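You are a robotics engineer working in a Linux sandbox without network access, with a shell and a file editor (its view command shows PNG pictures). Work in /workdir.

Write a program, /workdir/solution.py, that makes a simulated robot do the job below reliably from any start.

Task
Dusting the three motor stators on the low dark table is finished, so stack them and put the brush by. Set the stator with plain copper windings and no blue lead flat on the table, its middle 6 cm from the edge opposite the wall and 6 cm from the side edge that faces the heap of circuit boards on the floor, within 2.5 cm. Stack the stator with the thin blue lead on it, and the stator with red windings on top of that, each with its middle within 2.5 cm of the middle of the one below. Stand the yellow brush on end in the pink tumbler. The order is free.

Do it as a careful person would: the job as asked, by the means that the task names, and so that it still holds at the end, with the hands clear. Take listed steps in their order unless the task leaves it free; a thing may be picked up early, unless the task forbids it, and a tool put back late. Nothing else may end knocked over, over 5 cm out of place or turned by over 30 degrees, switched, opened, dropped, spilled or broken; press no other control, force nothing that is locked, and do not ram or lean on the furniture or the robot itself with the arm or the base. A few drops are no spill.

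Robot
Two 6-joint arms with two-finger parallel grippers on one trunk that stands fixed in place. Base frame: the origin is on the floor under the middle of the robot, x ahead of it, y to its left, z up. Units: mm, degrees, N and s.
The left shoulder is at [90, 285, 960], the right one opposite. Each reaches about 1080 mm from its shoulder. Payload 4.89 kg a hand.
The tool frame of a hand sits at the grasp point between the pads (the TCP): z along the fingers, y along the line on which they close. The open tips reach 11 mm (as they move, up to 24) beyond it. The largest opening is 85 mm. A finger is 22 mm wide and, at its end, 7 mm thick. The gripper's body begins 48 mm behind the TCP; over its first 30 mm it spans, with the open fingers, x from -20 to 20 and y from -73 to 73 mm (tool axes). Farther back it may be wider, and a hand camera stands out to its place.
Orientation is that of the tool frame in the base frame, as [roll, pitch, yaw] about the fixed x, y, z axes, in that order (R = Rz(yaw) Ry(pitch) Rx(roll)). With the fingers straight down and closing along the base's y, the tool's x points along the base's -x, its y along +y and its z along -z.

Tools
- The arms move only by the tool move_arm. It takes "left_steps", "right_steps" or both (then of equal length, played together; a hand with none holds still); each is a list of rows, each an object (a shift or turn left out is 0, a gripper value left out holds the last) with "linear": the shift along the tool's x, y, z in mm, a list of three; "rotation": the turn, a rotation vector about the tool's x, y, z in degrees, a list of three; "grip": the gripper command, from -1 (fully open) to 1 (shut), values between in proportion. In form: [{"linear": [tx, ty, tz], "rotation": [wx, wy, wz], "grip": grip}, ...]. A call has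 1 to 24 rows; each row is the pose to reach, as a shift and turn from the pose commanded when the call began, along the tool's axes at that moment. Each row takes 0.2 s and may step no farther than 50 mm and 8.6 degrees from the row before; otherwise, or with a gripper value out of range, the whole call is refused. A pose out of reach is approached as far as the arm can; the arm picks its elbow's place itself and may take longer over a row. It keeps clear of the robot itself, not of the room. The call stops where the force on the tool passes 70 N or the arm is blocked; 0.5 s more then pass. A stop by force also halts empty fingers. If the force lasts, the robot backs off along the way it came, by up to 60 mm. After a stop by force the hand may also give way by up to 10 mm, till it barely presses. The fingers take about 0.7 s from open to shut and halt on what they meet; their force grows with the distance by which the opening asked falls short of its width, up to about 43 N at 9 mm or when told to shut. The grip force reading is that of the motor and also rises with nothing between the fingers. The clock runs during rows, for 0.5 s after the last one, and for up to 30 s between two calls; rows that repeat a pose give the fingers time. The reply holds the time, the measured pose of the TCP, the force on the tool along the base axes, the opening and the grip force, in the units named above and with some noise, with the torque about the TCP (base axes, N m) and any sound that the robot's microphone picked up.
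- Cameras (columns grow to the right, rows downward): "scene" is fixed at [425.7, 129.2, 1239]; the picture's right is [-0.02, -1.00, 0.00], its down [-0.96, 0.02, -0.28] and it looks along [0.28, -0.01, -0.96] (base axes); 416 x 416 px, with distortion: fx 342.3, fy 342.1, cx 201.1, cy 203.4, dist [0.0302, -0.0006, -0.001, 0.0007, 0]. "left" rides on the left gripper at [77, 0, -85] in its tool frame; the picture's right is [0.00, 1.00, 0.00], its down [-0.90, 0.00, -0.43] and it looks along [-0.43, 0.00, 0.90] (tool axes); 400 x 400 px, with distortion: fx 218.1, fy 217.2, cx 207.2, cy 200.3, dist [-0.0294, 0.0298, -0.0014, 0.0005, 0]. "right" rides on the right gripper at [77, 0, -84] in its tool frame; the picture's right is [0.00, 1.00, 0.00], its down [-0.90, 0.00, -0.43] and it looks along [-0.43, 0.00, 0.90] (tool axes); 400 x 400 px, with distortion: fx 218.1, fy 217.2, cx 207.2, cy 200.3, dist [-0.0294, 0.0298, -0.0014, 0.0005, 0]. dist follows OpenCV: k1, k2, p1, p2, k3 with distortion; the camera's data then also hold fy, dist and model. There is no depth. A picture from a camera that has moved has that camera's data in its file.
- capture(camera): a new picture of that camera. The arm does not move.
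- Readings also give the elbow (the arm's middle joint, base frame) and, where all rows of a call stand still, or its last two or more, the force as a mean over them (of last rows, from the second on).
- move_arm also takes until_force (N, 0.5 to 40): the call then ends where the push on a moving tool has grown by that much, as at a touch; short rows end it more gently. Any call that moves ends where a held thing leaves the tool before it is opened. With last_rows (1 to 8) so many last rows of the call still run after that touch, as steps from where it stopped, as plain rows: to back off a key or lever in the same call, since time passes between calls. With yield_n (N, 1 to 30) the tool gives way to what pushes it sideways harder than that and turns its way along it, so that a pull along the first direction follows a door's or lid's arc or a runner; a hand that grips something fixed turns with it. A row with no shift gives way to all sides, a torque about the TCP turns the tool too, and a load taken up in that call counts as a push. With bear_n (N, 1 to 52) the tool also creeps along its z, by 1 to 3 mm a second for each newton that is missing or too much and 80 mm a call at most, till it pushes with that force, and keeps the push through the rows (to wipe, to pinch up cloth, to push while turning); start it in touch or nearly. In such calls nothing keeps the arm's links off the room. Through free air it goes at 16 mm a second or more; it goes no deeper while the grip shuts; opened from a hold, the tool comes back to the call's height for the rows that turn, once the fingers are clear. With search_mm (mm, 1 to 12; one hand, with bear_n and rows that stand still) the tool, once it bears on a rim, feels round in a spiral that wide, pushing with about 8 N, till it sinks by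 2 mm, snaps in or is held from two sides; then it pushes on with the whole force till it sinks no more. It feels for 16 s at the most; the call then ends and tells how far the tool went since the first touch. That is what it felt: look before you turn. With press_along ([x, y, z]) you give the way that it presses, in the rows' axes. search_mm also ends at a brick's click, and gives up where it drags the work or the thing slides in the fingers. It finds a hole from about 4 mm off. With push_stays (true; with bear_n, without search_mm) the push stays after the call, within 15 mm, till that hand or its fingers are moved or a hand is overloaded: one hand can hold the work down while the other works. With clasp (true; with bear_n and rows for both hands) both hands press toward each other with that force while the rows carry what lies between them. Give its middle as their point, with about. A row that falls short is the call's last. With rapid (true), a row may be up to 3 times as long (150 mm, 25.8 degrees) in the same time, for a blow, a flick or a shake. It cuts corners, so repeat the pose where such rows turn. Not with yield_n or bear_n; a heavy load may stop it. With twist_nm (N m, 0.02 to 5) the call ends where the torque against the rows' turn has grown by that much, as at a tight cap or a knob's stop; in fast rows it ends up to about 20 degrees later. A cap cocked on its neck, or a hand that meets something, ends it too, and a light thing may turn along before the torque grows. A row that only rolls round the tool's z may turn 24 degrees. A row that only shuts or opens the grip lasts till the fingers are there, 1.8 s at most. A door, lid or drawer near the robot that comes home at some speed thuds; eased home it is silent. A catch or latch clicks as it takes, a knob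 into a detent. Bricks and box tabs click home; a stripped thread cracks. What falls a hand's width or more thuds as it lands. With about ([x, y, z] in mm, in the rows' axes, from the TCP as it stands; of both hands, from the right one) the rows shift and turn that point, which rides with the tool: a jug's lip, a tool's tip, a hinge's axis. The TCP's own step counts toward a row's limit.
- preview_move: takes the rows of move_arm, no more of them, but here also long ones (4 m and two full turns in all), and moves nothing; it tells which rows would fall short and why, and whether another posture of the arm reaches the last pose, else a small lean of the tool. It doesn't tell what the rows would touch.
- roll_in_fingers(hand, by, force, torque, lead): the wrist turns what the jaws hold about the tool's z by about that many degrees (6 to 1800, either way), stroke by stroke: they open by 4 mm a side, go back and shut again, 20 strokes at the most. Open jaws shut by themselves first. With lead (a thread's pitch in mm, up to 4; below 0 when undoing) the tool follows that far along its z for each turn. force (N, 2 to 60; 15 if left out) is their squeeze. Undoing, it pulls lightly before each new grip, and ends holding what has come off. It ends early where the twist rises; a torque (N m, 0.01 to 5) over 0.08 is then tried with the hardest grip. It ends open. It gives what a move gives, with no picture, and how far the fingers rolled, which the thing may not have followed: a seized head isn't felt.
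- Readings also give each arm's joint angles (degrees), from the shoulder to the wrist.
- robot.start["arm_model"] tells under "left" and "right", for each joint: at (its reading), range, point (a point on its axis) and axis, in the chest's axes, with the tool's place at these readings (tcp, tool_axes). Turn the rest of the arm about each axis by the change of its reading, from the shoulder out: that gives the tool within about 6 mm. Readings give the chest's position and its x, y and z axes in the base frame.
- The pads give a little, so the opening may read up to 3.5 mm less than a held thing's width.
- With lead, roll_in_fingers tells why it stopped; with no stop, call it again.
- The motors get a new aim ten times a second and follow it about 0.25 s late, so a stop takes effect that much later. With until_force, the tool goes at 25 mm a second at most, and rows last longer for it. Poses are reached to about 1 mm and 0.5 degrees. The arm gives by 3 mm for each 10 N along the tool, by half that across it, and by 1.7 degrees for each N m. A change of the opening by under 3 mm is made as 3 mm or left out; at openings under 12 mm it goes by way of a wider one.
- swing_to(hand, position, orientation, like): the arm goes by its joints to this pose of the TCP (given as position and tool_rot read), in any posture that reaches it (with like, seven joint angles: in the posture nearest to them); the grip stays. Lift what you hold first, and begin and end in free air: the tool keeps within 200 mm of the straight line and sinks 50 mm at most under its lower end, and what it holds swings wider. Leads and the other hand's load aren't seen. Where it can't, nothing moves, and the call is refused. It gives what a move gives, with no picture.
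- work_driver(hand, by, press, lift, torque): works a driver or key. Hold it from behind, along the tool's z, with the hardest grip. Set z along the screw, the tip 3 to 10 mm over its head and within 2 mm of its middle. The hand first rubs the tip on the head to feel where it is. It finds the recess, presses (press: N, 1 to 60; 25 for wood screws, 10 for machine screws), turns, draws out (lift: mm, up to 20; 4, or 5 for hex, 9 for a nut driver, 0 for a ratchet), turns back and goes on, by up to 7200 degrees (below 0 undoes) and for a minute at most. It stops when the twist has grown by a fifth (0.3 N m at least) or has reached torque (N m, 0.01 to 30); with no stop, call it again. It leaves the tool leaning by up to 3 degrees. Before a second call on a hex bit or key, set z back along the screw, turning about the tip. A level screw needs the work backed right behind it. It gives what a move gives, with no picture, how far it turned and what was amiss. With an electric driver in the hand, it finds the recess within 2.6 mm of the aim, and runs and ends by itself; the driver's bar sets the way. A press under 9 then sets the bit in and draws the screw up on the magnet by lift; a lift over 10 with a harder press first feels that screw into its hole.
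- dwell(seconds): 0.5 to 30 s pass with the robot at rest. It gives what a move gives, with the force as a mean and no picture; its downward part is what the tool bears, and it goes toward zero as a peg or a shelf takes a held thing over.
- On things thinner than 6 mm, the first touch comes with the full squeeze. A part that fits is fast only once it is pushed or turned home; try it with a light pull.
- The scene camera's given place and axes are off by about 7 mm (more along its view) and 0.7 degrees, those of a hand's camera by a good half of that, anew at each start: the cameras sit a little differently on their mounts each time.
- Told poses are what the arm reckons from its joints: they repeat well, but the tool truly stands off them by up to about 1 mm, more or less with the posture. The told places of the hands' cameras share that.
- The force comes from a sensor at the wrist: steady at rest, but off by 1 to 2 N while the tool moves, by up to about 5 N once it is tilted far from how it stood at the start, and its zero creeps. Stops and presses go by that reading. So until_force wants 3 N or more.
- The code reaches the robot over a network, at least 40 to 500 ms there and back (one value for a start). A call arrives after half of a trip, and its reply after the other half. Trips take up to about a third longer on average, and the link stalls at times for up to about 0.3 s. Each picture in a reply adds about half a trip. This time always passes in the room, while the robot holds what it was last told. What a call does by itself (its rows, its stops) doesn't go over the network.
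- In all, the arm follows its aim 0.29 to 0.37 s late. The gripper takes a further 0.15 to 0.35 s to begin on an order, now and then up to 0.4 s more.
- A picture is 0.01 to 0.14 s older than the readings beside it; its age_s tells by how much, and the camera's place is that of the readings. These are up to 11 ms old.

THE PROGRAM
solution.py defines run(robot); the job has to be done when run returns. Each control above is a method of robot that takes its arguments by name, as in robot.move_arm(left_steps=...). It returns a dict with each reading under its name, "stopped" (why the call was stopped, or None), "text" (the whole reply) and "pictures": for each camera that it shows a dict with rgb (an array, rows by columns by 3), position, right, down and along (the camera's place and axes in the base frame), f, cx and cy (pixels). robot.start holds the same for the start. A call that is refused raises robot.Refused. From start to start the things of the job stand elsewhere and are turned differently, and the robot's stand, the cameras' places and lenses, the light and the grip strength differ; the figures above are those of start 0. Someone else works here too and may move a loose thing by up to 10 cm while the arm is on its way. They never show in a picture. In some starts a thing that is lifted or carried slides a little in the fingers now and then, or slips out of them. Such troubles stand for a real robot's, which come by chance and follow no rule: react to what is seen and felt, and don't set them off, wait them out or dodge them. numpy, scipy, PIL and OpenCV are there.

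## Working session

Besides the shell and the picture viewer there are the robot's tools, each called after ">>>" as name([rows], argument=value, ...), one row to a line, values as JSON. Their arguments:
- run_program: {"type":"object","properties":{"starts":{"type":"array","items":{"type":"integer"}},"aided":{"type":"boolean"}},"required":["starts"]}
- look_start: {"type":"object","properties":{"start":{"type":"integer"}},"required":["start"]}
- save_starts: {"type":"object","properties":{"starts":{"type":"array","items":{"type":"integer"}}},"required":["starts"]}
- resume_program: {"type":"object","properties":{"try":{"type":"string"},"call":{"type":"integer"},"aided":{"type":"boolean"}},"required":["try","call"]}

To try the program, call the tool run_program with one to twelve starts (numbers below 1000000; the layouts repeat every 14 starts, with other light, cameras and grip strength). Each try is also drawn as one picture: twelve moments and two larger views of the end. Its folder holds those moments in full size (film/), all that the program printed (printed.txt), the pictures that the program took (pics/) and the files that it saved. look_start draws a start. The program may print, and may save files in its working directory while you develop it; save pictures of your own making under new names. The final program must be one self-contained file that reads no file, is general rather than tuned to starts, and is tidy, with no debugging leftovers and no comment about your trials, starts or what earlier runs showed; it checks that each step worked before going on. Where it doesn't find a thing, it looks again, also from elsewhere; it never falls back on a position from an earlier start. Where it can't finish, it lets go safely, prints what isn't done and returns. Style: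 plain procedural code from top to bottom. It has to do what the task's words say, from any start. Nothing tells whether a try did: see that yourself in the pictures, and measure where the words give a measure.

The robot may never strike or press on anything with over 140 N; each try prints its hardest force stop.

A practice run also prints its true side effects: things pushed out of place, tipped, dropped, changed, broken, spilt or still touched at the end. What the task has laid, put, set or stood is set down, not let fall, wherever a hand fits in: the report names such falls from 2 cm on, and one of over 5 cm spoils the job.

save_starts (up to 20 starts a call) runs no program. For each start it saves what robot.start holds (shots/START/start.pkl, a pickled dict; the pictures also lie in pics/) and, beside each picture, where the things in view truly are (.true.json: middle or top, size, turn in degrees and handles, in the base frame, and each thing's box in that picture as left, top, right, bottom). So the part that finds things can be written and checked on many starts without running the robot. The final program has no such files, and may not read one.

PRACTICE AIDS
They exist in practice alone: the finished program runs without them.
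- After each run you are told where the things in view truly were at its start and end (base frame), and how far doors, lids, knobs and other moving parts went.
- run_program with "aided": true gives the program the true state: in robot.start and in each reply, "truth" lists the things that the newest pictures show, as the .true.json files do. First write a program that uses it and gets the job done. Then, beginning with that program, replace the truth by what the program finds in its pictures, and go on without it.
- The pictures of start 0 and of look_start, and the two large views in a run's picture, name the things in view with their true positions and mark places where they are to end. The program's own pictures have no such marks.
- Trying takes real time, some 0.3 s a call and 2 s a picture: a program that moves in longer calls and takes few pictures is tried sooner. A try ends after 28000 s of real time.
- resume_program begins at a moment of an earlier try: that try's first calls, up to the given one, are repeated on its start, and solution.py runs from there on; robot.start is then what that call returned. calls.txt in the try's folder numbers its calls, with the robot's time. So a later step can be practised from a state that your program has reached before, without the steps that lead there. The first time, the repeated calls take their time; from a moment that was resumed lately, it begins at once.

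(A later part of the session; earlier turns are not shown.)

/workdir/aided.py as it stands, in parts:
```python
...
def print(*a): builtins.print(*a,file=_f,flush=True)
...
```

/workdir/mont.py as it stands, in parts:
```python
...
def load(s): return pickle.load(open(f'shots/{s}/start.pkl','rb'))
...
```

>>> run_program(starts=[8,9,10,11,12,14,15,16,17,18,19,20], aided=true)

```text
start 8: the program ran to its end; ended at 123 s after 104 calls; force stops 0; side effects: stator lead was dropped, not set down; picture: runs/007_start8/film.png
truly, at the start (base frame, mm): copper stator middle [643.0, 25.0, 326.0], turned -106.0 degrees; low table middle [732.0, 190.0, 150.0], turned -90.0 degrees; stator with a blue lead middle [737.0, 51.0, 324.0], turned -98.0 degrees; red stator middle [725.0, 271.0, 319.0], turned -128.0 degrees; yellow brush middle [544.0, 183.0, 305.0], turned 12.0 degrees; pink tumbler middle [870.0, 30.0, 349.0], turned -90.0 degrees; white capacitor middle [608.0, 232.0, 303.0], turned -82.0 degrees; brown screwdriver middle [716.0, 211.0, 313.0], turned -32.0 degrees; plastic lever middle [668.0, 338.0, 303.0], turned 7.0 degrees; small dark blue capacitor middle [625.0, 223.0, 303.0], turned -15.0 degrees; pale blue box capacitor middle [633.0, 231.0, 302.0], turned -38.0 degrees; small dark blue capacitor middle [648.0, 227.0, 305.0], turned -20.0 degrees; ceramic resistor middle [657.0, 218.0, 302.0], turned 2.0 degrees; small red screwdriver middle [724.0, 358.0, 306.0], turned 8.0 degrees; beige plastic scrap middle [678.0, 206.0, 304.0], turned -70.0 degrees; yellow screwdriver middle [788.0, 278.0, 309.0], turned -45.0 degrees
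truly, at the end (base frame, mm): copper stator middle [585.0, 17.0, 326.0], turned -62.0 degrees; low table middle [732.0, 190.0, 150.0], turned -90.0 degrees; stator with a blue lead middle [665.0, 26.0, 324.0], turned -96.0 degrees; red stator middle [667.0, 38.0, 364.0], turned -128.0 degrees; yellow brush middle [850.0, 47.0, 403.0], turned -40.0 degrees; pink tumbler middle [868.0, 31.0, 349.0], turned -90.0 degrees; plastic lever middle [668.0, 338.0, 303.0], turned 7.0 degrees; small red screwdriver middle [724.0, 358.0, 306.0], turned 8.0 degrees; brown screwdriver middle [716.0, 211.0, 313.0], turned -32.0 degrees; yellow screwdriver middle [788.0, 278.0, 309.0], turned -45.0 degrees; small black capacitor middle [605.0, 247.0, 303.0], turned -80.0 degrees; white capacitor middle [608.0, 232.0, 303.0], turned -82.0 degrees; black plastic scrap middle [583.0, 227.0, 301.0], turned -80.0 degrees; pale blue box capacitor middle [633.0, 231.0, 302.0], turned -38.0 degrees; small black capacitor middle [616.0, 222.0, 302.0], turned -89.0 degrees; small dark blue capacitor middle [625.0, 223.0, 303.0], turned -15.0 degrees

start 9: the program ran to its end; ended at 139 s after 103 calls; force stops 0; side effects: none; picture: runs/007_start9/film.png
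truly, at the start (base frame, mm): copper stator middle [538.0, 19.0, 326.0], turned -78.0 degrees; low table middle [682.0, 190.0, 150.0], turned -90.0 degrees; stator with a blue lead middle [687.0, 51.0, 324.0], turned -98.0 degrees; red stator middle [675.0, 271.0, 319.0], turned -128.0 degrees; yellow brush middle [494.0, 183.0, 305.0], turned 12.0 degrees; pink tumbler middle [820.0, 30.0, 349.0], turned -90.0 degrees; adapter cord middle [878.0, -16.0, 391.0]; brown screwdriver middle [666.0, 211.0, 313.0], turned -32.0 degrees; plastic lever middle [618.0, 338.0, 303.0], turned 7.0 degrees; white capacitor middle [558.0, 232.0, 303.0], turned -82.0 degrees; pale blue box capacitor middle [583.0, 231.0, 302.0], turned -38.0 degrees; small red screwdriver middle [674.0, 358.0, 306.0], turned 8.0 degrees; ceramic resistor middle [607.0, 218.0, 302.0], turned 2.0 degrees; yellow screwdriver middle [738.0, 278.0, 309.0], turned -45.0 degrees; beige plastic scrap middle [628.0, 206.0, 304.0], turned -70.0 degrees; remote control middle [764.0, 290.0, 311.0], turned -49.0 degrees
truly, at the end (base frame, mm): copper stator middle [541.0, 53.0, 326.0], turned -78.0 degrees; low table middle [682.0, 190.0, 150.0], turned -90.0 degrees; stator with a blue lead middle [539.0, 42.0, 372.0], turned -98.0 degrees; red stator middle [540.0, 54.0, 412.0], turned -128.0 degrees; yellow brush middle [835.0, 24.0, 380.0], turned 153.0 degrees; pink tumbler middle [820.0, 30.0, 349.0], turned -90.0 degrees; plastic lever middle [618.0, 338.0, 303.0], turned 7.0 degrees; small red screwdriver middle [674.0, 358.0, 306.0], turned 8.0 degrees; yellow screwdriver middle [738.0, 278.0, 309.0], turned -45.0 degrees; brown screwdriver middle [666.0, 211.0, 313.0], turned -32.0 degrees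; white capacitor middle [558.0, 232.0, 303.0], turned -82.0 degrees; pale blue box capacitor middle [583.0, 231.0, 302.0], turned -38.0 degrees; small dark blue capacitor middle [598.0, 227.0, 305.0], turned -20.0 degrees; small dark blue capacitor middle [575.0, 223.0, 303.0], turned -15.0 degrees; remote control middle [764.0, 290.0, 311.0], turned -49.0 degrees; small black capacitor middle [577.0, 215.0, 303.0], turned 7.0 degrees

start 10: the program ran to its end; ended at 128 s after 109 calls; force stops 0; side effects: none; picture: runs/007_start10/film.png
truly, at the start (base frame, mm): copper stator middle [634.0, 4.0, 326.0], turned 5.0 degrees; low table middle [732.0, 140.0, 150.0], turned -90.0 degrees; stator with a blue lead middle [737.0, 1.0, 324.0], turned -98.0 degrees; red stator middle [725.0, 221.0, 319.0], turned -128.0 degrees; yellow brush middle [544.0, 133.0, 305.0], turned 12.0 degrees; pink tumbler middle [870.0, -20.0, 349.0], turned -90.0 degrees; yellow screwdriver middle [788.0, 228.0, 309.0], turned -45.0 degrees; small red screwdriver middle [724.0, 308.0, 306.0], turned 8.0 degrees; plastic lever middle [668.0, 288.0, 303.0], turned 7.0 degrees; brown screwdriver middle [716.0, 161.0, 313.0], turned -32.0 degrees; small dark blue capacitor middle [648.0, 177.0, 305.0], turned -20.0 degrees; pale blue box capacitor middle [633.0, 181.0, 302.0], turned -38.0 degrees; ceramic resistor middle [657.0, 168.0, 302.0], turned 2.0 degrees; remote control middle [814.0, 240.0, 311.0], turned -49.0 degrees; small dark blue capacitor middle [625.0, 173.0, 303.0], turned -15.0 degrees; white capacitor middle [608.0, 182.0, 303.0], turned -82.0 degrees
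truly, at the end (base frame, mm): copper stator middle [591.0, 0.0, 326.0], turned 4.0 degrees; low table middle [732.0, 140.0, 150.0], turned -90.0 degrees; stator with a blue lead middle [590.0, 4.0, 373.0], turned -122.0 degrees; red stator middle [596.0, 14.0, 413.0], turned -128.0 degrees; yellow brush middle [882.0, -33.0, 380.0], turned 134.0 degrees; pink tumbler middle [870.0, -21.0, 349.0], turned -90.0 degrees; plastic lever middle [668.0, 288.0, 303.0], turned 7.0 degrees; small red screwdriver middle [724.0, 308.0, 306.0], turned 8.0 degrees

start 11: the program ran to its end; ended at 130 s after 105 calls; force stops 0; side effects: none; picture: runs/007_start11/film.png
truly, at the start (base frame, mm): copper stator middle [635.0, -10.0, 326.0], turned 140.0 degrees; low table middle [732.0, 140.0, 150.0], turned -90.0 degrees; stator with a blue lead middle [737.0, 1.0, 324.0], turned -98.0 degrees; red stator middle [725.0, 221.0, 319.0], turned -128.0 degrees; yellow brush middle [544.0, 133.0, 305.0], turned 12.0 degrees; pink tumbler middle [852.0, -20.0, 349.0], turned 170.0 degrees; plastic lever middle [668.0, 288.0, 303.0], turned 7.0 degrees; small red screwdriver middle [724.0, 308.0, 306.0], turned 8.0 degrees; yellow screwdriver middle [788.0, 228.0, 309.0], turned -45.0 degrees; brown screwdriver middle [716.0, 161.0, 313.0], turned -32.0 degrees; small dark blue capacitor middle [648.0, 177.0, 305.0], turned -20.0 degrees; white capacitor middle [608.0, 182.0, 303.0], turned -82.0 degrees; pale blue box capacitor middle [633.0, 181.0, 302.0], turned -38.0 degrees; small dark blue capacitor middle [625.0, 173.0, 303.0], turned -15.0 degrees; ceramic resistor middle [657.0, 168.0, 302.0], turned 2.0 degrees; small black capacitor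 middle [627.0, 165.0, 303.0], turned 7.0 degrees
truly, at the end (base frame, mm): copper stator middle [601.0, -4.0, 326.0], turned 142.0 degrees; low table middle [732.0, 140.0, 150.0], turned -90.0 degrees; stator with a blue lead middle [599.0, -14.0, 373.0], turned -98.0 degrees; red stator middle [728.0, 221.0, 319.0], turned -128.0 degrees; yellow brush middle [863.0, -32.0, 380.0], turned 136.0 degrees; pink tumbler middle [852.0, -20.0, 349.0], turned 170.0 degrees; plastic lever middle [668.0, 289.0, 303.0], turned 7.0 degrees; small red screwdriver middle [724.0, 308.0, 306.0], turned 8.0 degrees

start 12: the program ran to its end; ended at 155 s after 111 calls; force stops 0; side effects: none; picture: runs/007_start12/film.png
truly, at the start (base frame, mm): copper stator middle [589.0, 75.0, 326.0], turned -107.0 degrees; low table middle [681.0, 140.0, 150.0], turned -90.0 degrees; stator with a blue lead middle [687.0, 1.0, 324.0], turned -98.0 degrees; red stator middle [675.0, 221.0, 319.0], turned -128.0 degrees; yellow brush middle [494.0, 133.0, 305.0], turned 12.0 degrees; pink tumbler middle [815.0, -10.0, 349.0], turned -89.0 degrees; small red screwdriver middle [674.0, 308.0, 306.0], turned 8.0 degrees; yellow screwdriver middle [738.0, 228.0, 309.0], turned -45.0 degrees; plastic lever middle [618.0, 289.0, 303.0], turned 7.0 degrees; adapter cord middle [878.0, -66.0, 391.0]; brown screwdriver middle [666.0, 161.0, 313.0], turned -32.0 degrees; remote control middle [764.0, 240.0, 311.0], turned -49.0 degrees; small dark blue capacitor middle [598.0, 177.0, 305.0], turned -20.0 degrees; pale blue box capacitor middle [583.0, 181.0, 302.0], turned -38.0 degrees; ceramic resistor middle [607.0, 168.0, 302.0], turned 2.0 degrees; white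 capacitor middle [558.0, 182.0, 303.0], turned -82.0 degrees
truly, at the end (base frame, mm): copper stator middle [523.0, 8.0, 326.0], turned -82.0 degrees; low table middle [681.0, 141.0, 150.0], turned -90.0 degrees; stator with a blue lead middle [612.0, 51.0, 324.0], turned -94.0 degrees; red stator middle [613.0, 62.0, 364.0], turned -128.0 degrees; yellow brush middle [830.0, -18.0, 380.0], turned 151.0 degrees; pink tumbler middle [815.0, -10.0, 349.0], turned -89.0 degrees; small red screwdriver middle [674.0, 308.0, 306.0], turned 8.0 degrees; plastic lever middle [618.0, 289.0, 303.0], turned 7.0 degrees; yellow screwdriver middle [738.0, 228.0, 309.0], turned -45.0 degrees

start 14: the program ran to its end; ended at 128 s after 103 calls; force stops 0; side effects: none; picture: runs/007_start14/film.png
truly, at the start (base frame, mm): copper stator middle [639.0, 125.0, 326.0], turned -107.0 degrees; low table middle [732.0, 190.0, 150.0], turned -90.0 degrees; stator with a blue lead middle [723.0, 21.0, 324.0], turned -156.0 degrees; red stator middle [725.0, 271.0, 319.0], turned -128.0 degrees; yellow brush middle [544.0, 183.0, 305.0], turned 12.0 degrees; pink tumbler middle [838.0, 34.0, 349.0], turned 87.0 degrees; plastic lever middle [668.0, 338.0, 303.0], turned 7.0 degrees; small red screwdriver middle [724.0, 358.0, 306.0], turned 8.0 degrees; brown screwdriver middle [716.0, 211.0, 313.0], turned -32.0 degrees; yellow screwdriver middle [788.0, 278.0, 309.0], turned -45.0 degrees; white capacitor middle [608.0, 232.0, 303.0], turned -82.0 degrees; pale blue box capacitor middle [633.0, 231.0, 302.0], turned -38.0 degrees; small dark blue capacitor middle [648.0, 227.0, 305.0], turned -20.0 degrees; ceramic resistor middle [657.0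, 218.0, 302.0], turned 2.0 degrees; beige plastic scrap middle [678.0, 206.0, 304.0], turned -70.0 degrees; remote control middle [814.0, 290.0, 311.0], turned -49.0 degrees
truly, at the end (base frame, mm): copper stator middle [594.0, 52.0, 326.0], turned -107.0 degrees; low table middle [732.0, 190.0, 150.0], turned -90.0 degrees; stator with a blue lead middle [583.0, 49.0, 372.0], turned -156.0 degrees; red stator middle [593.0, 53.0, 412.0], turned -128.0 degrees; yellow brush middle [853.0, 24.0, 381.0], turned 139.0 degrees; pink tumbler middle [838.0, 34.0, 349.0], turned 87.0 degrees; plastic lever middle [668.0, 338.0, 303.0], turned 7.0 degrees; small red screwdriver middle [724.0, 358.0, 306.0], turned 8.0 degrees; brown screwdriver middle [716.0, 211.0, 313.0], turned -32.0 degrees; yellow screwdriver middle [788.0, 278.0, 309.0], turned -45.0 degrees; white capacitor middle [608.0, 232.0, 303.0], turned -82.0 degrees; pale blue box capacitor middle [633.0, 231.0, 302.0], turned -38.0 degrees; small dark blue capacitor middle [648.0, 227.0, 305.0], turned -20.0 degrees; small dark blue capacitor middle [625.0, 223.0, 303.0], turned -15.0 degrees

start 15: the program ran to its end; ended at 155 s after 109 calls; force stops 0; side effects: none; picture: runs/007_start15/film.png
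truly, at the start (base frame, mm): copper stator middle [632.0, 16.0, 326.0], turned 124.0 degrees; low table middle [732.0, 140.0, 150.0], turned -90.0 degrees; stator with a blue lead middle [737.0, 1.0, 324.0], turned -98.0 degrees; red stator middle [725.0, 221.0, 319.0], turned -128.0 degrees; yellow brush middle [544.0, 133.0, 305.0], turned 12.0 degrees; pink tumbler middle [868.0, -30.0, 349.0], turned -10.0 degrees; brown screwdriver middle [716.0, 161.0, 313.0], turned -32.0 degrees; white capacitor middle [608.0, 182.0, 303.0], turned -82.0 degrees; pale blue box capacitor middle [633.0, 181.0, 302.0], turned -38.0 degrees; plastic lever middle [668.0, 288.0, 303.0], turned 7.0 degrees; ceramic resistor middle [657.0, 168.0, 302.0], turned 2.0 degrees; beige plastic scrap middle [678.0, 156.0, 304.0], turned -70.0 degrees; small red screwdriver middle [724.0, 308.0, 306.0], turned 8.0 degrees; yellow screwdriver middle [788.0, 228.0, 309.0], turned -45.0 degrees; adapter cord middle [928.0, -66.0, 391.0]; remote control middle [814.0, 240.0, 311.0], turned -49.0 degrees
truly, at the end (base frame, mm): copper stator middle [594.0, -2.0, 326.0], turned 124.0 degrees; low table middle [732.0, 140.0, 150.0], turned -90.0 degrees; stator with a blue lead middle [593.0, -14.0, 372.0], turned -98.0 degrees; red stator middle [594.0, -1.0, 413.0], turned -128.0 degrees; yellow brush middle [879.0, -41.0, 380.0], turned 136.0 degrees; pink tumbler middle [867.0, -29.0, 349.0], turned -10.0 degrees; plastic lever middle [668.0, 288.0, 303.0], turned 7.0 degrees; small red screwdriver middle [724.0, 308.0, 306.0], turned 8.0 degrees

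start 16: the program ran to its end; ended at 166 s after 109 calls; force stops 0; side effects: none; picture: runs/007_start16/film.png
truly, at the start (base frame, mm): copper stator middle [645.0, -7.0, 326.0], turned -56.0 degrees; low table middle [732.0, 140.0, 150.0], turned -90.0 degrees; stator with a blue lead middle [737.0, 1.0, 324.0], turned -98.0 degrees; red stator middle [725.0, 221.0, 319.0], turned -128.0 degrees; yellow brush middle [544.0, 133.0, 305.0], turned 12.0 degrees; pink tumbler middle [870.0, -20.0, 349.0], turned -90.0 degrees; brown screwdriver middle [716.0, 161.0, 313.0], turned -32.0 degrees; plastic lever middle [668.0, 288.0, 303.0], turned 7.0 degrees; small red screwdriver middle [724.0, 308.0, 306.0], turned 8.0 degrees; yellow screwdriver middle [788.0, 228.0, 309.0], turned -45.0 degrees; small dark blue capacitor middle [648.0, 177.0, 305.0], turned -20.0 degrees; small black capacitor middle [605.0, 197.0, 303.0], turned -80.0 degrees; pale blue box capacitor middle [633.0, 181.0, 302.0], turned -38.0 degrees; white capacitor middle [608.0, 182.0, 303.0], turned -82.0 degrees; small dark blue capacitor middle [625.0, 173.0, 303.0], turned -15.0 degrees; ceramic resistor middle [657.0, 168.0, 302.0], turned 2.0 degrees
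truly, at the end (base frame, mm): copper stator middle [591.0, 2.0, 326.0], turned -56.0 degrees; low table middle [732.0, 140.0, 150.0], turned -90.0 degrees; stator with a blue lead middle [589.0, -8.0, 372.0], turned -96.0 degrees; red stator middle [592.0, 3.0, 412.0], turned -127.0 degrees; yellow brush middle [882.0, -32.0, 380.0], turned 136.0 degrees; pink tumbler middle [870.0, -20.0, 349.0], turned -90.0 degrees; plastic lever middle [668.0, 288.0, 303.0], turned 7.0 degrees; small red screwdriver middle [724.0, 308.0, 306.0], turned 8.0 degrees

start 17: the program ran to its end; ended at 120 s after 104 calls; force stops 0; side effects: none; picture: runs/007_start17/film.png
truly, at the start (base frame, mm): copper stator middle [619.0, -69.0, 326.0], turned 93.0 degrees; low table middle [731.0, 90.0, 150.0], turned -90.0 degrees; stator with a blue lead middle [760.0, -66.0, 324.0], turned -2.0 degrees; red stator middle [725.0, 171.0, 319.0], turned -128.0 degrees; yellow brush middle [544.0, 83.0, 305.0], turned 12.0 degrees; pink tumbler middle [870.0, -70.0, 349.0], turned -90.0 degrees; small red screwdriver middle [724.0, 258.0, 306.0], turned 8.0 degrees; plastic lever middle [668.0, 239.0, 303.0], turned 7.0 degrees; yellow screwdriver middle [788.0, 178.0, 309.0], turned -45.0 degrees; brown screwdriver middle [716.0, 111.0, 313.0], turned -32.0 degrees; small black capacitor middle [605.0, 147.0, 303.0], turned -80.0 degrees; small dark blue capacitor middle [648.0, 127.0, 305.0], turned -20.0 degrees; remote control middle [814.0, 190.0, 311.0], turned -49.0 degrees; pale blue box capacitor middle [633.0, 131.0, 302.0], turned -38.0 degrees; white capacitor middle [608.0, 132.0, 303.0], turned -82.0 degrees; small dark blue capacitor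 middle [625.0, 123.0, 303.0], turned -15.0 degrees
truly, at the end (base frame, mm): copper stator middle [591.0, -52.0, 326.0], turned 93.0 degrees; low table middle [731.0, 91.0, 150.0], turned -90.0 degrees; stator with a blue lead middle [602.0, -53.0, 373.0], turned -2.0 degrees; red stator middle [591.0, -53.0, 413.0], turned -128.0 degrees; yellow brush middle [884.0, -59.0, 381.0], turned -142.0 degrees; pink tumbler middle [870.0, -70.0, 349.0], turned -90.0 degrees; plastic lever middle [668.0, 239.0, 303.0], turned 7.0 degrees; small red screwdriver middle [724.0, 258.0, 306.0], turned 8.0 degrees

start 18: the program ran to its end; ended at 130 s after 105 calls; force stops 0; side effects: none; picture: runs/007_start18/film.png
truly, at the start (base frame, mm): copper stator middle [633.0, 18.0, 326.0], turned 105.0 degrees; low table middle [731.0, 140.0, 150.0], turned -90.0 degrees; stator with a blue lead middle [737.0, 1.0, 324.0], turned -98.0 degrees; red stator middle [725.0, 221.0, 319.0], turned -128.0 degrees; yellow brush middle [544.0, 133.0, 305.0], turned 12.0 degrees; pink tumbler middle [870.0, -20.0, 349.0], turned -90.0 degrees; small red screwdriver middle [724.0, 308.0, 306.0], turned 8.0 degrees; plastic lever middle [668.0, 289.0, 303.0], turned 7.0 degrees; yellow screwdriver middle [788.0, 228.0, 309.0], turned -45.0 degrees; brown screwdriver middle [716.0, 161.0, 313.0], turned -32.0 degrees; remote control middle [814.0, 240.0, 311.0], turned -49.0 degrees; pale blue box capacitor middle [633.0, 181.0, 302.0], turned -38.0 degrees; white capacitor middle [608.0, 182.0, 303.0], turned -82.0 degrees; ceramic resistor middle [657.0, 168.0, 302.0], turned 2.0 degrees; beige plastic scrap middle [678.0, 156.0, 304.0], turned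 -70.0 degrees
truly, at the end (base frame, mm): copper stator middle [592.0, -2.0, 326.0], turned 105.0 degrees; low table middle [732.0, 140.0, 150.0], turned -90.0 degrees; stator with a blue lead middle [591.0, -12.0, 373.0], turned -98.0 degrees; red stator middle [595.0, 1.0, 413.0], turned -128.0 degrees; yellow brush middle [884.0, -31.0, 381.0], turned 135.0 degrees; pink tumbler middle [870.0, -20.0, 349.0], turned -90.0 degrees; plastic lever middle [668.0, 289.0, 303.0], turned 7.0 degrees; small red screwdriver middle [724.0, 308.0, 306.0], turned 8.0 degrees

start 19: the program ran to its end; ended at 129 s after 107 calls; force stops 0; side effects: none; picture: runs/007_start19/film.png
truly, at the start (base frame, mm): copper stator middle [567.0, -17.0, 326.0], turned 151.0 degrees; low table middle [682.0, 140.0, 150.0], turned -90.0 degrees; stator with a blue lead middle [687.0, 1.0, 324.0], turned -98.0 degrees; red stator middle [675.0, 221.0, 319.0], turned -128.0 degrees; yellow brush middle [494.0, 133.0, 305.0], turned 12.0 degrees; pink tumbler middle [820.0, -20.0, 349.0], turned -90.0 degrees; brown screwdriver middle [666.0, 161.0, 313.0], turned -32.0 degrees; small dark blue capacitor middle [598.0, 177.0, 305.0], turned -20.0 degrees; plastic lever middle [618.0, 288.0, 303.0], turned 7.0 degrees; yellow screwdriver middle [738.0, 228.0, 309.0], turned -45.0 degrees; pale blue box capacitor middle [583.0, 181.0, 302.0], turned -38.0 degrees; small dark blue capacitor middle [575.0, 173.0, 303.0], turned -15.0 degrees; white capacitor middle [558.0, 182.0, 303.0], turned -82.0 degrees; ceramic resistor middle [607.0, 168.0, 302.0], turned 2.0 degrees; small red screwdriver middle [674.0, 308.0, 306.0], turned 8.0 degrees; beige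 plastic scrap middle [628.0, 156.0, 304.0], turned -70.0 degrees
truly, at the end (base frame, mm): copper stator middle [543.0, 0.0, 326.0], turned 151.0 degrees; low table middle [682.0, 140.0, 150.0], turned -90.0 degrees; stator with a blue lead middle [541.0, -11.0, 373.0], turned -98.0 degrees; red stator middle [543.0, 1.0, 413.0], turned -128.0 degrees; yellow brush middle [836.0, -28.0, 381.0], turned 150.0 degrees; pink tumbler middle [820.0, -20.0, 349.0], turned -90.0 degrees; small red screwdriver middle [674.0, 308.0, 306.0], turned 8.0 degrees; plastic lever middle [618.0, 288.0, 303.0], turned 7.0 degrees; yellow screwdriver middle [738.0, 228.0, 309.0], turned -45.0 degrees

start 20: the program ran to its end; ended at 128 s after 107 calls; force stops 0; side effects: none; picture: runs/007_start20/film.png
truly, at the start (base frame, mm): copper stator middle [621.0, -24.0, 326.0], turned -171.0 degrees; low table middle [732.0, 140.0, 150.0], turned -90.0 degrees; stator with a blue lead middle [737.0, 1.0, 324.0], turned -98.0 degrees; red stator middle [725.0, 221.0, 319.0], turned -128.0 degrees; yellow brush middle [544.0, 133.0, 305.0], turned 12.0 degrees; pink tumbler middle [889.0, -20.0, 349.0], turned 69.0 degrees; brown screwdriver middle [716.0, 161.0, 313.0], turned -32.0 degrees; adapter cord middle [928.0, -66.0, 391.0]; plastic lever middle [668.0, 288.0, 303.0], turned 7.0 degrees; small red screwdriver middle [724.0, 308.0, 306.0], turned 8.0 degrees; small dark blue capacitor middle [648.0, 177.0, 305.0], turned -20.0 degrees; yellow screwdriver middle [788.0, 228.0, 309.0], turned -45.0 degrees; pale blue box capacitor middle [633.0, 181.0, 302.0], turned -38.0 degrees; white capacitor middle [608.0, 182.0, 303.0], turned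 -82.0 degrees; small dark blue capacitor middle [625.0, 173.0, 303.0], turned -15.0 degrees; small black capacitor middle [627.0, 165.0, 303.0], turned 7.0 degrees
truly, at the end (base frame, mm): copper stator middle [593.0, 0.0, 326.0], turned -171.0 degrees; low table middle [732.0, 140.0, 150.0], turned -90.0 degrees; stator with a blue lead middle [592.0, -11.0, 372.0], turned -98.0 degrees; red stator middle [594.0, 0.0, 413.0], turned -128.0 degrees; yellow brush middle [901.0, -32.0, 381.0], turned 137.0 degrees; pink tumbler middle [889.0, -20.0, 349.0], turned 69.0 degrees; plastic lever middle [668.0, 288.0, 303.0], turned 7.0 degrees; small red screwdriver middle [724.0, 308.0, 306.0], turned 8.0 degrees
```

```bash
cd /workdir; cat > tr.py <<'E'
import sys,re
for d in sys.argv[1:]:
    L=open(d+'/trace.txt').read().split('\n'); print('==',d)
    prev=None; last=''
    for i,l in enumerate(L):
        if l[:1].isdigit(): last=l
        short=lambda l: re.sub(r"\] \[.*?\] F"," F",re.sub(r"T \[.*?\] ","",l))[:230]
        if 'MOVED' in l and 'brush' not in l: print(short(last)); print(l)
        if 'inhand' in l:
            v=[float(x) for x in re.search(r'\[(.*?)\]',l).group(1).split()]
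            if prev and max(abs(a-b) for a,b in zip(v,prev))>3.5 and ' grip ' not in last and prevd<100: print(short(last)); print('  ',prev,'->',l)
            prev=v; prevd=max(map(abs,v))
        if l[:1].isdigit() and ("['" in l or '["' in l) and 'changed by as much' not in l: print('  !',short(l)[:100],l[l.rfind('[') :][:200])
E
python3 tr.py runs/007_start*
```

```text
== runs/007_start10
76.4 pre left [738.4, 11.4, 400.0 F [0.4, -0.5, 1.0] gap 76.8 0.1 []
   MOVED stator with a blue lead [737.0, 1.0, 324.0] -98.0 [706.0, 45.0, 324.0] -102.0 0
90.9 carry left [592.9, 0.6, 402.9 F [1.9, 1.8, 1.9] gap 54.0 31.7 []
   [11.6, 0.7, 8.5] ->    inhand [-2.5  4.7 29.9] -122.0 1 [348.0, 398.0]
== runs/007_start11
  ! 58.0 lift right [640.5, -6.8, 374.5 F [-2.0, -2.5, 7.8] gap 0.0 19.5 ['stopped in row 3 (right hand) ['stopped in row 3 (right hand): the held thing left the tool; the commanded pose is now the measured one']
58.0 lift right [640.5, -6.8, 374.5 F [-2.0, -2.5, 7.8] gap 0.0 19.5 ['stopped in row 3 (right hand): the held thing left the tool; the commanded pose is now the measured one']
   [1.0, -0.8, 7.1] ->    inhand [  1.4 -11.1  48.3] 142.0 0 [300.0, 352.0]
  ! 114.0 lift left [725.6, 220.9, 420.8 F [0.0, 0.1, -0.1] gap 1.2 0.0 ['stopped in row 5 (left hand):  ['stopped in row 5 (left hand): the held thing left the tool; the commanded pose is now the measured one']
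114.0 lift left [725.6, 220.9, 420.8 F [0.0, 0.1, -0.1] gap 1.2 0.0 ['stopped in row 5 (left hand): the held thing left the tool; the commanded pose is now the measured one']
   [0.1, -0.0, 13.0] ->    inhand [ -1.6  -1.5 101.8] -128.0 0 [300.0, 338.0]
== runs/007_start12
90.9 pre left [688.0, 12.4, 399.9 F [-0.2, -0.1, 0.5] gap 76.4 0.0 []
   MOVED stator with a blue lead [687.0, 1.0, 324.0] -98.0 [612.0, 51.0, 324.0] -94.0 0
  ! 104.8 lift left [612.8, 62.2, 401.0 F [-0.2, 0.0, 0.4] gap 33.6 2.0 ['stopped in row 5 (left hand):  ['stopped in row 5 (left hand): the held thing left the tool; the commanded pose is now the measured one']
104.8 lift left [612.8, 62.2, 401.0 F [-0.2, 0.0, 0.4] gap 33.6 2.0 ['stopped in row 5 (left hand): the held thing left the tool; the commanded pose is now the measured one']
   [11.0, 0.2, 8.9] ->    inhand [11.2  0.3 77. ] -94.0 0 [300.0, 348.0]
107.2 carry left [541.1, 1.9, 400.8 F [0.4, 0.4, 0.1] gap 0.0 26.1 []
   [11.2, 0.3, 77.0] ->    inhand [-53.6 -67.2  77.2] -94.0 0 [300.0, 348.0]
112.5 down left [541.7, 1.9, 372.5 F [0.3, -0.3, 0.2] gap 0.0 26.3 ["stopped in row 19 (left hand): the force on the tool changed by as much as was asked; the commanded pose now lies on the row's line, as far along as the tool got
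   [-53.6, -67.2, 77.2] ->    inhand [-53.5 -66.7  48.9] -94.0 0 [300.0, 348.0]
115.3 grip left [541.9, 1.8, 373.0 F [0.3, 0.1, 0.5] gap 76.0 0.1 []
   MOVED copper stator [541.0, 2.0, 326.0] -107.0 [523.0, 8.0, 326.0] -82.0 0
138.9 lift left [675.0, 221.3, 410.1 F [0.2, 0.3, -3.3] gap 56.0 32.9 []
   [-0.0, -0.2, 13.4] ->    inhand [ 0.3 -0.2 19.1] -128.0 1 [372.0, 410.0]
== runs/007_start14
== runs/007_start15
91.3 pre left [738.6, 12.5, 400.5 F [-0.1, 0.1, -0.7] gap 76.5 0.1 []
   MOVED stator with a blue lead [737.0, 1.0, 324.0] -98.0 [684.0, 34.0, 324.0] -99.0 0
== runs/007_start16
96.3 pre left [738.8, 11.9, 400.1 F [-0.1, 0.6, 0.0] gap 75.7 0.1 []
   MOVED stator with a blue lead [737.0, 1.0, 324.0] -98.0 [684.0, 29.0, 324.0] -96.0 0
== runs/007_start17
== runs/007_start18
== runs/007_start19
== runs/007_start20
== runs/007_start8
17.7 lift left [497.5, 172.8, 374.9 F [0.8, 0.9, 0.4] gap 16.3 23.7 []
   [38.9, 0.2, 34.2] ->    inhand [27.5  0.3 47.2] 12.0 18 [323.0, 381.0]
  ! 57.3 lift left [647.3, 25.4, 372.7 F [-1.2, -1.0, 2.5] gap 0.0 18.8 ['stopped in row 3 (left hand):  ['stopped in row 3 (left hand): the held thing left the tool; the commanded pose is now the measured one']
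57.3 lift left [647.3, 25.4, 372.7 F [-1.2, -1.0, 2.5] gap 0.0 18.8 ['stopped in row 3 (left hand): the held thing left the tool; the commanded pose is now the measured one']
   [0.2, 2.8, 7.9] ->    inhand [  3.7 -18.6  46.5] -108.0 0 [300.0, 352.0]
58.9 carry left [605.3, 47.1, 372.9 F [11.5, 0.2, 46.2] gap 0.0 13.0 []
   [3.7, -18.6, 46.5] ->    inhand [ -8.8 -17.3  45.1] -87.0 5 [298.0, 358.0]
  ! 84.2 carry left [617.5, 17.0, 401.7 F [0.6, -0.1, 0.7] gap 0.0 18.7 ['stopped in row 5 (left hand):  ['stopped in row 5 (left hand): the held thing left the tool; the commanded pose is now the measured one']
84.2 carry left [617.5, 17.0, 401.7 F [0.6, -0.1, 0.7] gap 0.0 18.7 ['stopped in row 5 (left hand): the held thing left the tool; the commanded pose is now the measured one']
   [11.2, 0.1, 8.0] ->    inhand [-15.4 -45.9  77.6] -96.0 0 [300.0, 348.0]
89.0 down left [605.1, 12.0, 372.1 F [-0.5, 0.0, 1.1] gap 0.0 18.3 []
   [-15.4, -45.9, 77.6] ->    inhand [-22.1 -57.4  48.1] -96.0 0 [300.0, 348.0]
91.1 grip left [605.2, 12.5, 371.1 F [0.2, 0.0, 0.3] gap 76.0 0.0 []
   MOVED copper stator [605.0, 12.0, 326.0] -72.0 [585.0, 17.0, 326.0] -62.0 0
== runs/007_start9
```

>>> save_starts(starts=[14,15,16,17,18,19,20,21,22,23,24,25,26,27,28,29,30,31,32,33])

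```text
shots/14: start.pkl, pics/000_scene.true.json, pics/000_right.true.json, pics/000_left.true.json
shots/15: start.pkl, pics/000_scene.true.json, pics/000_right.true.json, pics/000_left.true.json
shots/16: start.pkl, pics/000_scene.true.json, pics/000_right.true.json, pics/000_left.true.json
shots/17: start.pkl, pics/000_scene.true.json, pics/000_right.true.json, pics/000_left.true.json
shots/18: start.pkl, pics/000_scene.true.json, pics/000_right.true.json, pics/000_left.true.json
shots/19: start.pkl, pics/000_scene.true.json, pics/000_right.true.json, pics/000_left.true.json
shots/20: start.pkl, pics/000_scene.true.json, pics/000_right.true.json, pics/000_left.true.json
shots/21: start.pkl, pics/000_scene.true.json, pics/000_right.true.json, pics/000_left.true.json
shots/22: start.pkl, pics/000_scene.true.json, pics/000_right.true.json, pics/000_left.true.json
shots/23: start.pkl, pics/000_scene.true.json, pics/000_right.true.json, pics/000_left.true.json
shots/24: start.pkl, pics/000_scene.true.json, pics/000_right.true.json, pics/000_left.true.json
shots/25: start.pkl, pics/000_scene.true.json, pics/000_right.true.json, pics/000_left.true.json
shots/26: start.pkl, pics/000_scene.true.json, pics/000_right.true.json, pics/000_left.true.json
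shots/27: start.pkl, pics/000_scene.true.json, pics/000_right.true.json, pics/000_left.true.json
shots/28: start.pkl, pics/000_scene.true.json, pics/000_right.true.json, pics/000_left.true.json
shots/29: start.pkl, pics/000_scene.true.json, pics/000_right.true.json, pics/000_left.true.json
shots/30: start.pkl, pics/000_scene.true.json, pics/000_right.true.json, pics/000_left.true.json
shots/31: start.pkl, pics/000_scene.true.json, pics/000_right.true.json, pics/000_left.true.json
shots/32: start.pkl, pics/000_scene.true.json, pics/000_right.true.json, pics/000_left.true.json
shots/33: start.pkl, pics/000_scene.true.json, pics/000_right.true.json, pics/000_left.true.json
```

```bash
cd /workdir; cat > lib_view.py <<'E'
import cv2
import numpy as np
from scipy.optimize import least_squares, minimize
from scipy.spatial.transform import Rotation

UP = np.array([0.0, 0.0, 1.0])
TABLE_SIDE = 400.0


def rot(axes, degrees):
    return Rotation.from_euler(axes, degrees, degrees=True).as_matrix()


def unit(v):
    return v / max(np.linalg.norm(v), 1e-9)


def heading(degrees):
    return np.array([np.cos(np.radians(degrees)), np.sin(np.radians(degrees)), 0.0])


def finger_tip(gap):
    return 11 + np.sqrt(57.5 ** 2 - (gap / 2 - 5.7) ** 2) - 44


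def gripper_parts(gap):
    """The gripper as convex parts (lists of corners) in the tool frame."""
    half, tip = gap / 2, finger_tip(gap)
    parts = [[(x, y, z) for x, z in ((-20, -62), (20, -62), (-38, -80), (38, -80)) for y in (-42, 42)]]
    for s in (-1, 1):
        parts.append([(x, s * y, z) for x in (-11, 11)
                      for y, z in ((half, tip), (half + 8, tip), (half, tip - 38), (half + 15, tip - 38))])
        parts.append([(x, s * y, z) for x in (-20, 20)
                      for y, z in ((half - 6, tip - 38), (half + 30, tip - 46), (68, -85), (6, -75))])
    return [np.array(part, float) for part in parts]


def project(pic, points):
    d = (np.asarray(points, float) - pic["at"]) @ pic["axes"]
    depth = np.maximum(d[..., 2], 1.0)
    x, y = np.clip(d[..., 0] / depth, -3, 3), np.clip(d[..., 1] / depth, -3, 3)
    k1, k2, p1, p2, k3 = pic["dist"]
    r2 = np.minimum(x * x + y * y, 3.0)
    g = 1 + r2 * (k1 + r2 * (k2 + r2 * k3))
    u = pic["f"] * (x * g + 2 * p1 * x * y + p2 * (r2 + 2 * x * x)) + pic["cx"]
    v = pic["fy"] * (y * g + p1 * (r2 + 2 * y * y) + 2 * p2 * x * y) + pic["cy"]
    return np.stack([u, v], -1).astype(np.float32)


def sample(image, pixels):
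    return cv2.remap(image, pixels[..., 0], pixels[..., 1], cv2.INTER_LINEAR)


def plane_grid(centre, yaw, half, cell):
    steps = np.arange(-half, half + cell / 2, cell)
    return centre + steps[:, None, None] * heading(yaw) + steps[None, :, None] * heading(yaw + 90)


def prepare(raw, tool=None):
    pic = dict(raw, at=np.array(raw["position"], float), axes=np.array([raw["right"], raw["down"], raw["along"]], float).T)
    pic["log"] = np.log(raw["rgb"].astype(np.float32) + 8)
    seen = np.ones(raw["rgb"].shape[:2], np.uint8)
    if tool:
        p, R, gap = tool
        for part in gripper_parts(gap):
            cv2.fillConvexPoly(seen, cv2.convexHull(project(pic, p + part @ R.T).astype(np.int32)), 0)
    pic["seen"] = cv2.erode(seen, np.ones((7, 7), np.uint8)).astype(np.float32)
    return pic


def fit_table(pics, centre, yaws, span, cell):
    """The square of the table's size with the clearest edges on all four sides."""
    side, best = int(round(TABLE_SIDE / cell)), (-np.inf,)
    for yaw in yaws:
        grid = plane_grid(centre, yaw, TABLE_SIDE / 2 + span, cell)
        across, along, dark, count = 0, 0, 0, 0.3
        for pic in pics:
            pixels = project(pic, grid)
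            seen = cv2.erode(sample(pic["seen"], pixels), np.ones((7, 7), np.uint8))
            image = sample(pic["log"], pixels)
            light = image.mean(2, keepdims=True)
            image = cv2.GaussianBlur(cv2.medianBlur(light + 3 * (image - light), 5), (0, 0), 1.0)
            gx, gy = (np.linalg.norm(np.gradient(image, axis=a), axis=2) for a in (0, 1))
            across = across + seen * np.tanh(np.maximum(gx - 2 * gy, 0) * 6)
            along = along + seen * np.tanh(np.maximum(gy - 2 * gx, 0) * 6)
            dark = dark + seen * (light[..., 0] < np.log(125))
            count = count + seen
        across = np.sqrt(cv2.blur(across / count, (side, 1))[:, side // 2:-side // 2] + 1e-4)
        along = np.sqrt(cv2.blur(along / count, (1, side))[side // 2:-side // 2] + 1e-4)
        dark = cv2.blur(dark / count, (side, side))[side // 2:-side // 2, side // 2:-side // 2]
        score = (across[side:] + across[:-side] + along[:, side:] + along[:, :-side]) / 4 + 0.5 * dark
        i, j = np.unravel_index(score.argmax(), score.shape)
        best = max(best, (score[i, j], yaw, grid[i + side // 2, j + side // 2]), key=lambda b: b[0])
    return best
E
cat > t_table.py <<'E'
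from lib_view import *
import pickle,json,time
for s in range(34):
    st=pickle.load(open(f'shots/{s}/start.pkl','rb'))
    tb=[t for t in json.load(open(f'shots/{s}/pics/000_scene.true.json'))['things'] if t['name']=='low table'][0]['centre']
    pics=[prepare(st['pictures']['scene'])]+[prepare(st['pictures'][h],(np.array(st[h+'_position']),rot('xyz',st[h+'_tool_rot']),st[h+'_finger_gap'])) for h in('left','right')]
    t=time.time(); out=[]
    for P in (pics,pics[:1]):
        sc,yaw,c=fit_table(P,np.array([700,0,300.]),range(-20,21,4),400,5)
        out.append((round(float(sc),2),yaw,(c-tb)[:2].round().tolist()))
    print(s,out,round(time.time()-t,1))
    if s==4: cv2.imwrite('v/s.png',np.hstack([(p['rgb']*(0.5+0.5*p['seen'][...,None])+60*(1-p['seen'][...,None])*[1,0,0])[:,:,::-1] for p in pics[1:]]))
E
python3 t_table.py
```

```text
0 [(0.95, 0, [-2.0, 15.0]), (0.98, 0, [-2.0, 15.0])] 0.3
1 [(0.99, 0, [8.0, -5.0]), (0.98, 0, [8.0, -10.0])] 0.3
2 [(0.97, 0, [-2.0, -5.0]), (1.01, 0, [8.0, -10.0])] 0.3
3 [(0.92, 0, [3.0, -5.0]), (0.82, 4, [-0.0, 28.0])] 0.3
4 [(1.03, 0, [-2.0, 0.0]), (1.02, 0, [-2.0, 5.0])] 0.3
5 [(1.02, 0, [-2.0, -10.0]), (0.97, 0, [-12.0, -10.0])] 0.3
6 [(0.95, 0, [3.0, 0.0]), (0.88, 0, [-2.0, 5.0])] 0.3
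7 [(0.99, 0, [3.0, 15.0]), (1.02, 0, [3.0, 15.0])] 0.3
8 [(1.0, 0, [3.0, 15.0]), (0.98, 0, [3.0, 10.0])] 0.3
9 [(0.93, 0, [-2.0, 25.0]), (0.95, 0, [18.0, 20.0])] 0.3
10 [(0.98, 0, [-2.0, 0.0]), (0.92, 0, [-2.0, 5.0])] 0.3
11 [(1.0, 0, [-2.0, 0.0]), (0.94, 0, [-2.0, 0.0])] 0.3
12 [(0.98, 0, [4.0, 10.0]), (1.08, 0, [9.0, 15.0])] 0.3
13 [(0.94, 0, [8.0, 10.0]), (0.86, 0, [8.0, 15.0])] 0.3
14 [(0.89, 0, [28.0, -5.0]), (0.83, 0, [28.0, -15.0])] 0.3
15 [(1.03, 0, [3.0, 5.0]), (0.95, 0, [3.0, 5.0])] 0.3
16 [(0.98, 0, [-2.0, 0.0]), (1.01, 0, [3.0, 0.0])] 0.3
17 [(0.94, 0, [4.0, -5.0]), (0.9, 0, [24.0, -5.0])] 0.3
18 [(0.98, 0, [4.0, 0.0]), (0.97, 0, [-6.0, 0.0])] 0.3
19 [(1.01, 0, [-2.0, 5.0]), (0.98, 0, [3.0, 5.0])] 0.3
20 [(0.99, 0, [-2.0, -5.0]), (0.97, 4, [4.0, -7.0])] 0.3
21 [(0.97, 0, [8.0, -10.0]), (0.98, 0, [8.0, -15.0])] 0.3
22 [(1.01, 4, [-5.0, 2.0]), (1.06, 0, [-17.0, 5.0])] 0.3
23 [(0.98, 0, [-2.0, 0.0]), (0.95, 0, [-2.0, 0.0])] 0.3
24 [(0.96, 0, [-2.0, 5.0]), (0.95, 0, [-2.0, 10.0])] 0.3
25 [(0.98, 0, [3.0, -5.0]), (0.99, 0, [8.0, -5.0])] 0.3
26 [(0.95, 0, [-1.0, 30.0]), (1.0, 0, [-6.0, 30.0])] 0.3
27 [(1.01, 0, [-6.0, 5.0]), (0.99, 0, [9.0, 5.0])] 0.3
28 [(1.05, 0, [-2.0, -5.0]), (1.06, 0, [-7.0, -10.0])] 0.3
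29 [(1.04, 0, [3.0, 0.0]), (0.95, 0, [-17.0, 0.0])] 0.3
30 [(0.99, 0, [3.0, 5.0]), (0.99, 0, [8.0, 5.0])] 0.3
31 [(0.92, 0, [8.0, 0.0]), (0.71, 4, [16.0, 9.0])] 0.3
32 [(0.99, 0, [-2.0, -5.0]), (1.0, 0, [-2.0, -5.0])] 0.3
33 [(1.04, 0, [3.0, 0.0]), (1.0, 0, [-2.0, 5.0])] 0.3[ WARN:0@1.851] global loadsave.cpp:1063 imwrite_ Unsupported depth image for selected encoder is fallbacked to CV_8U.
```

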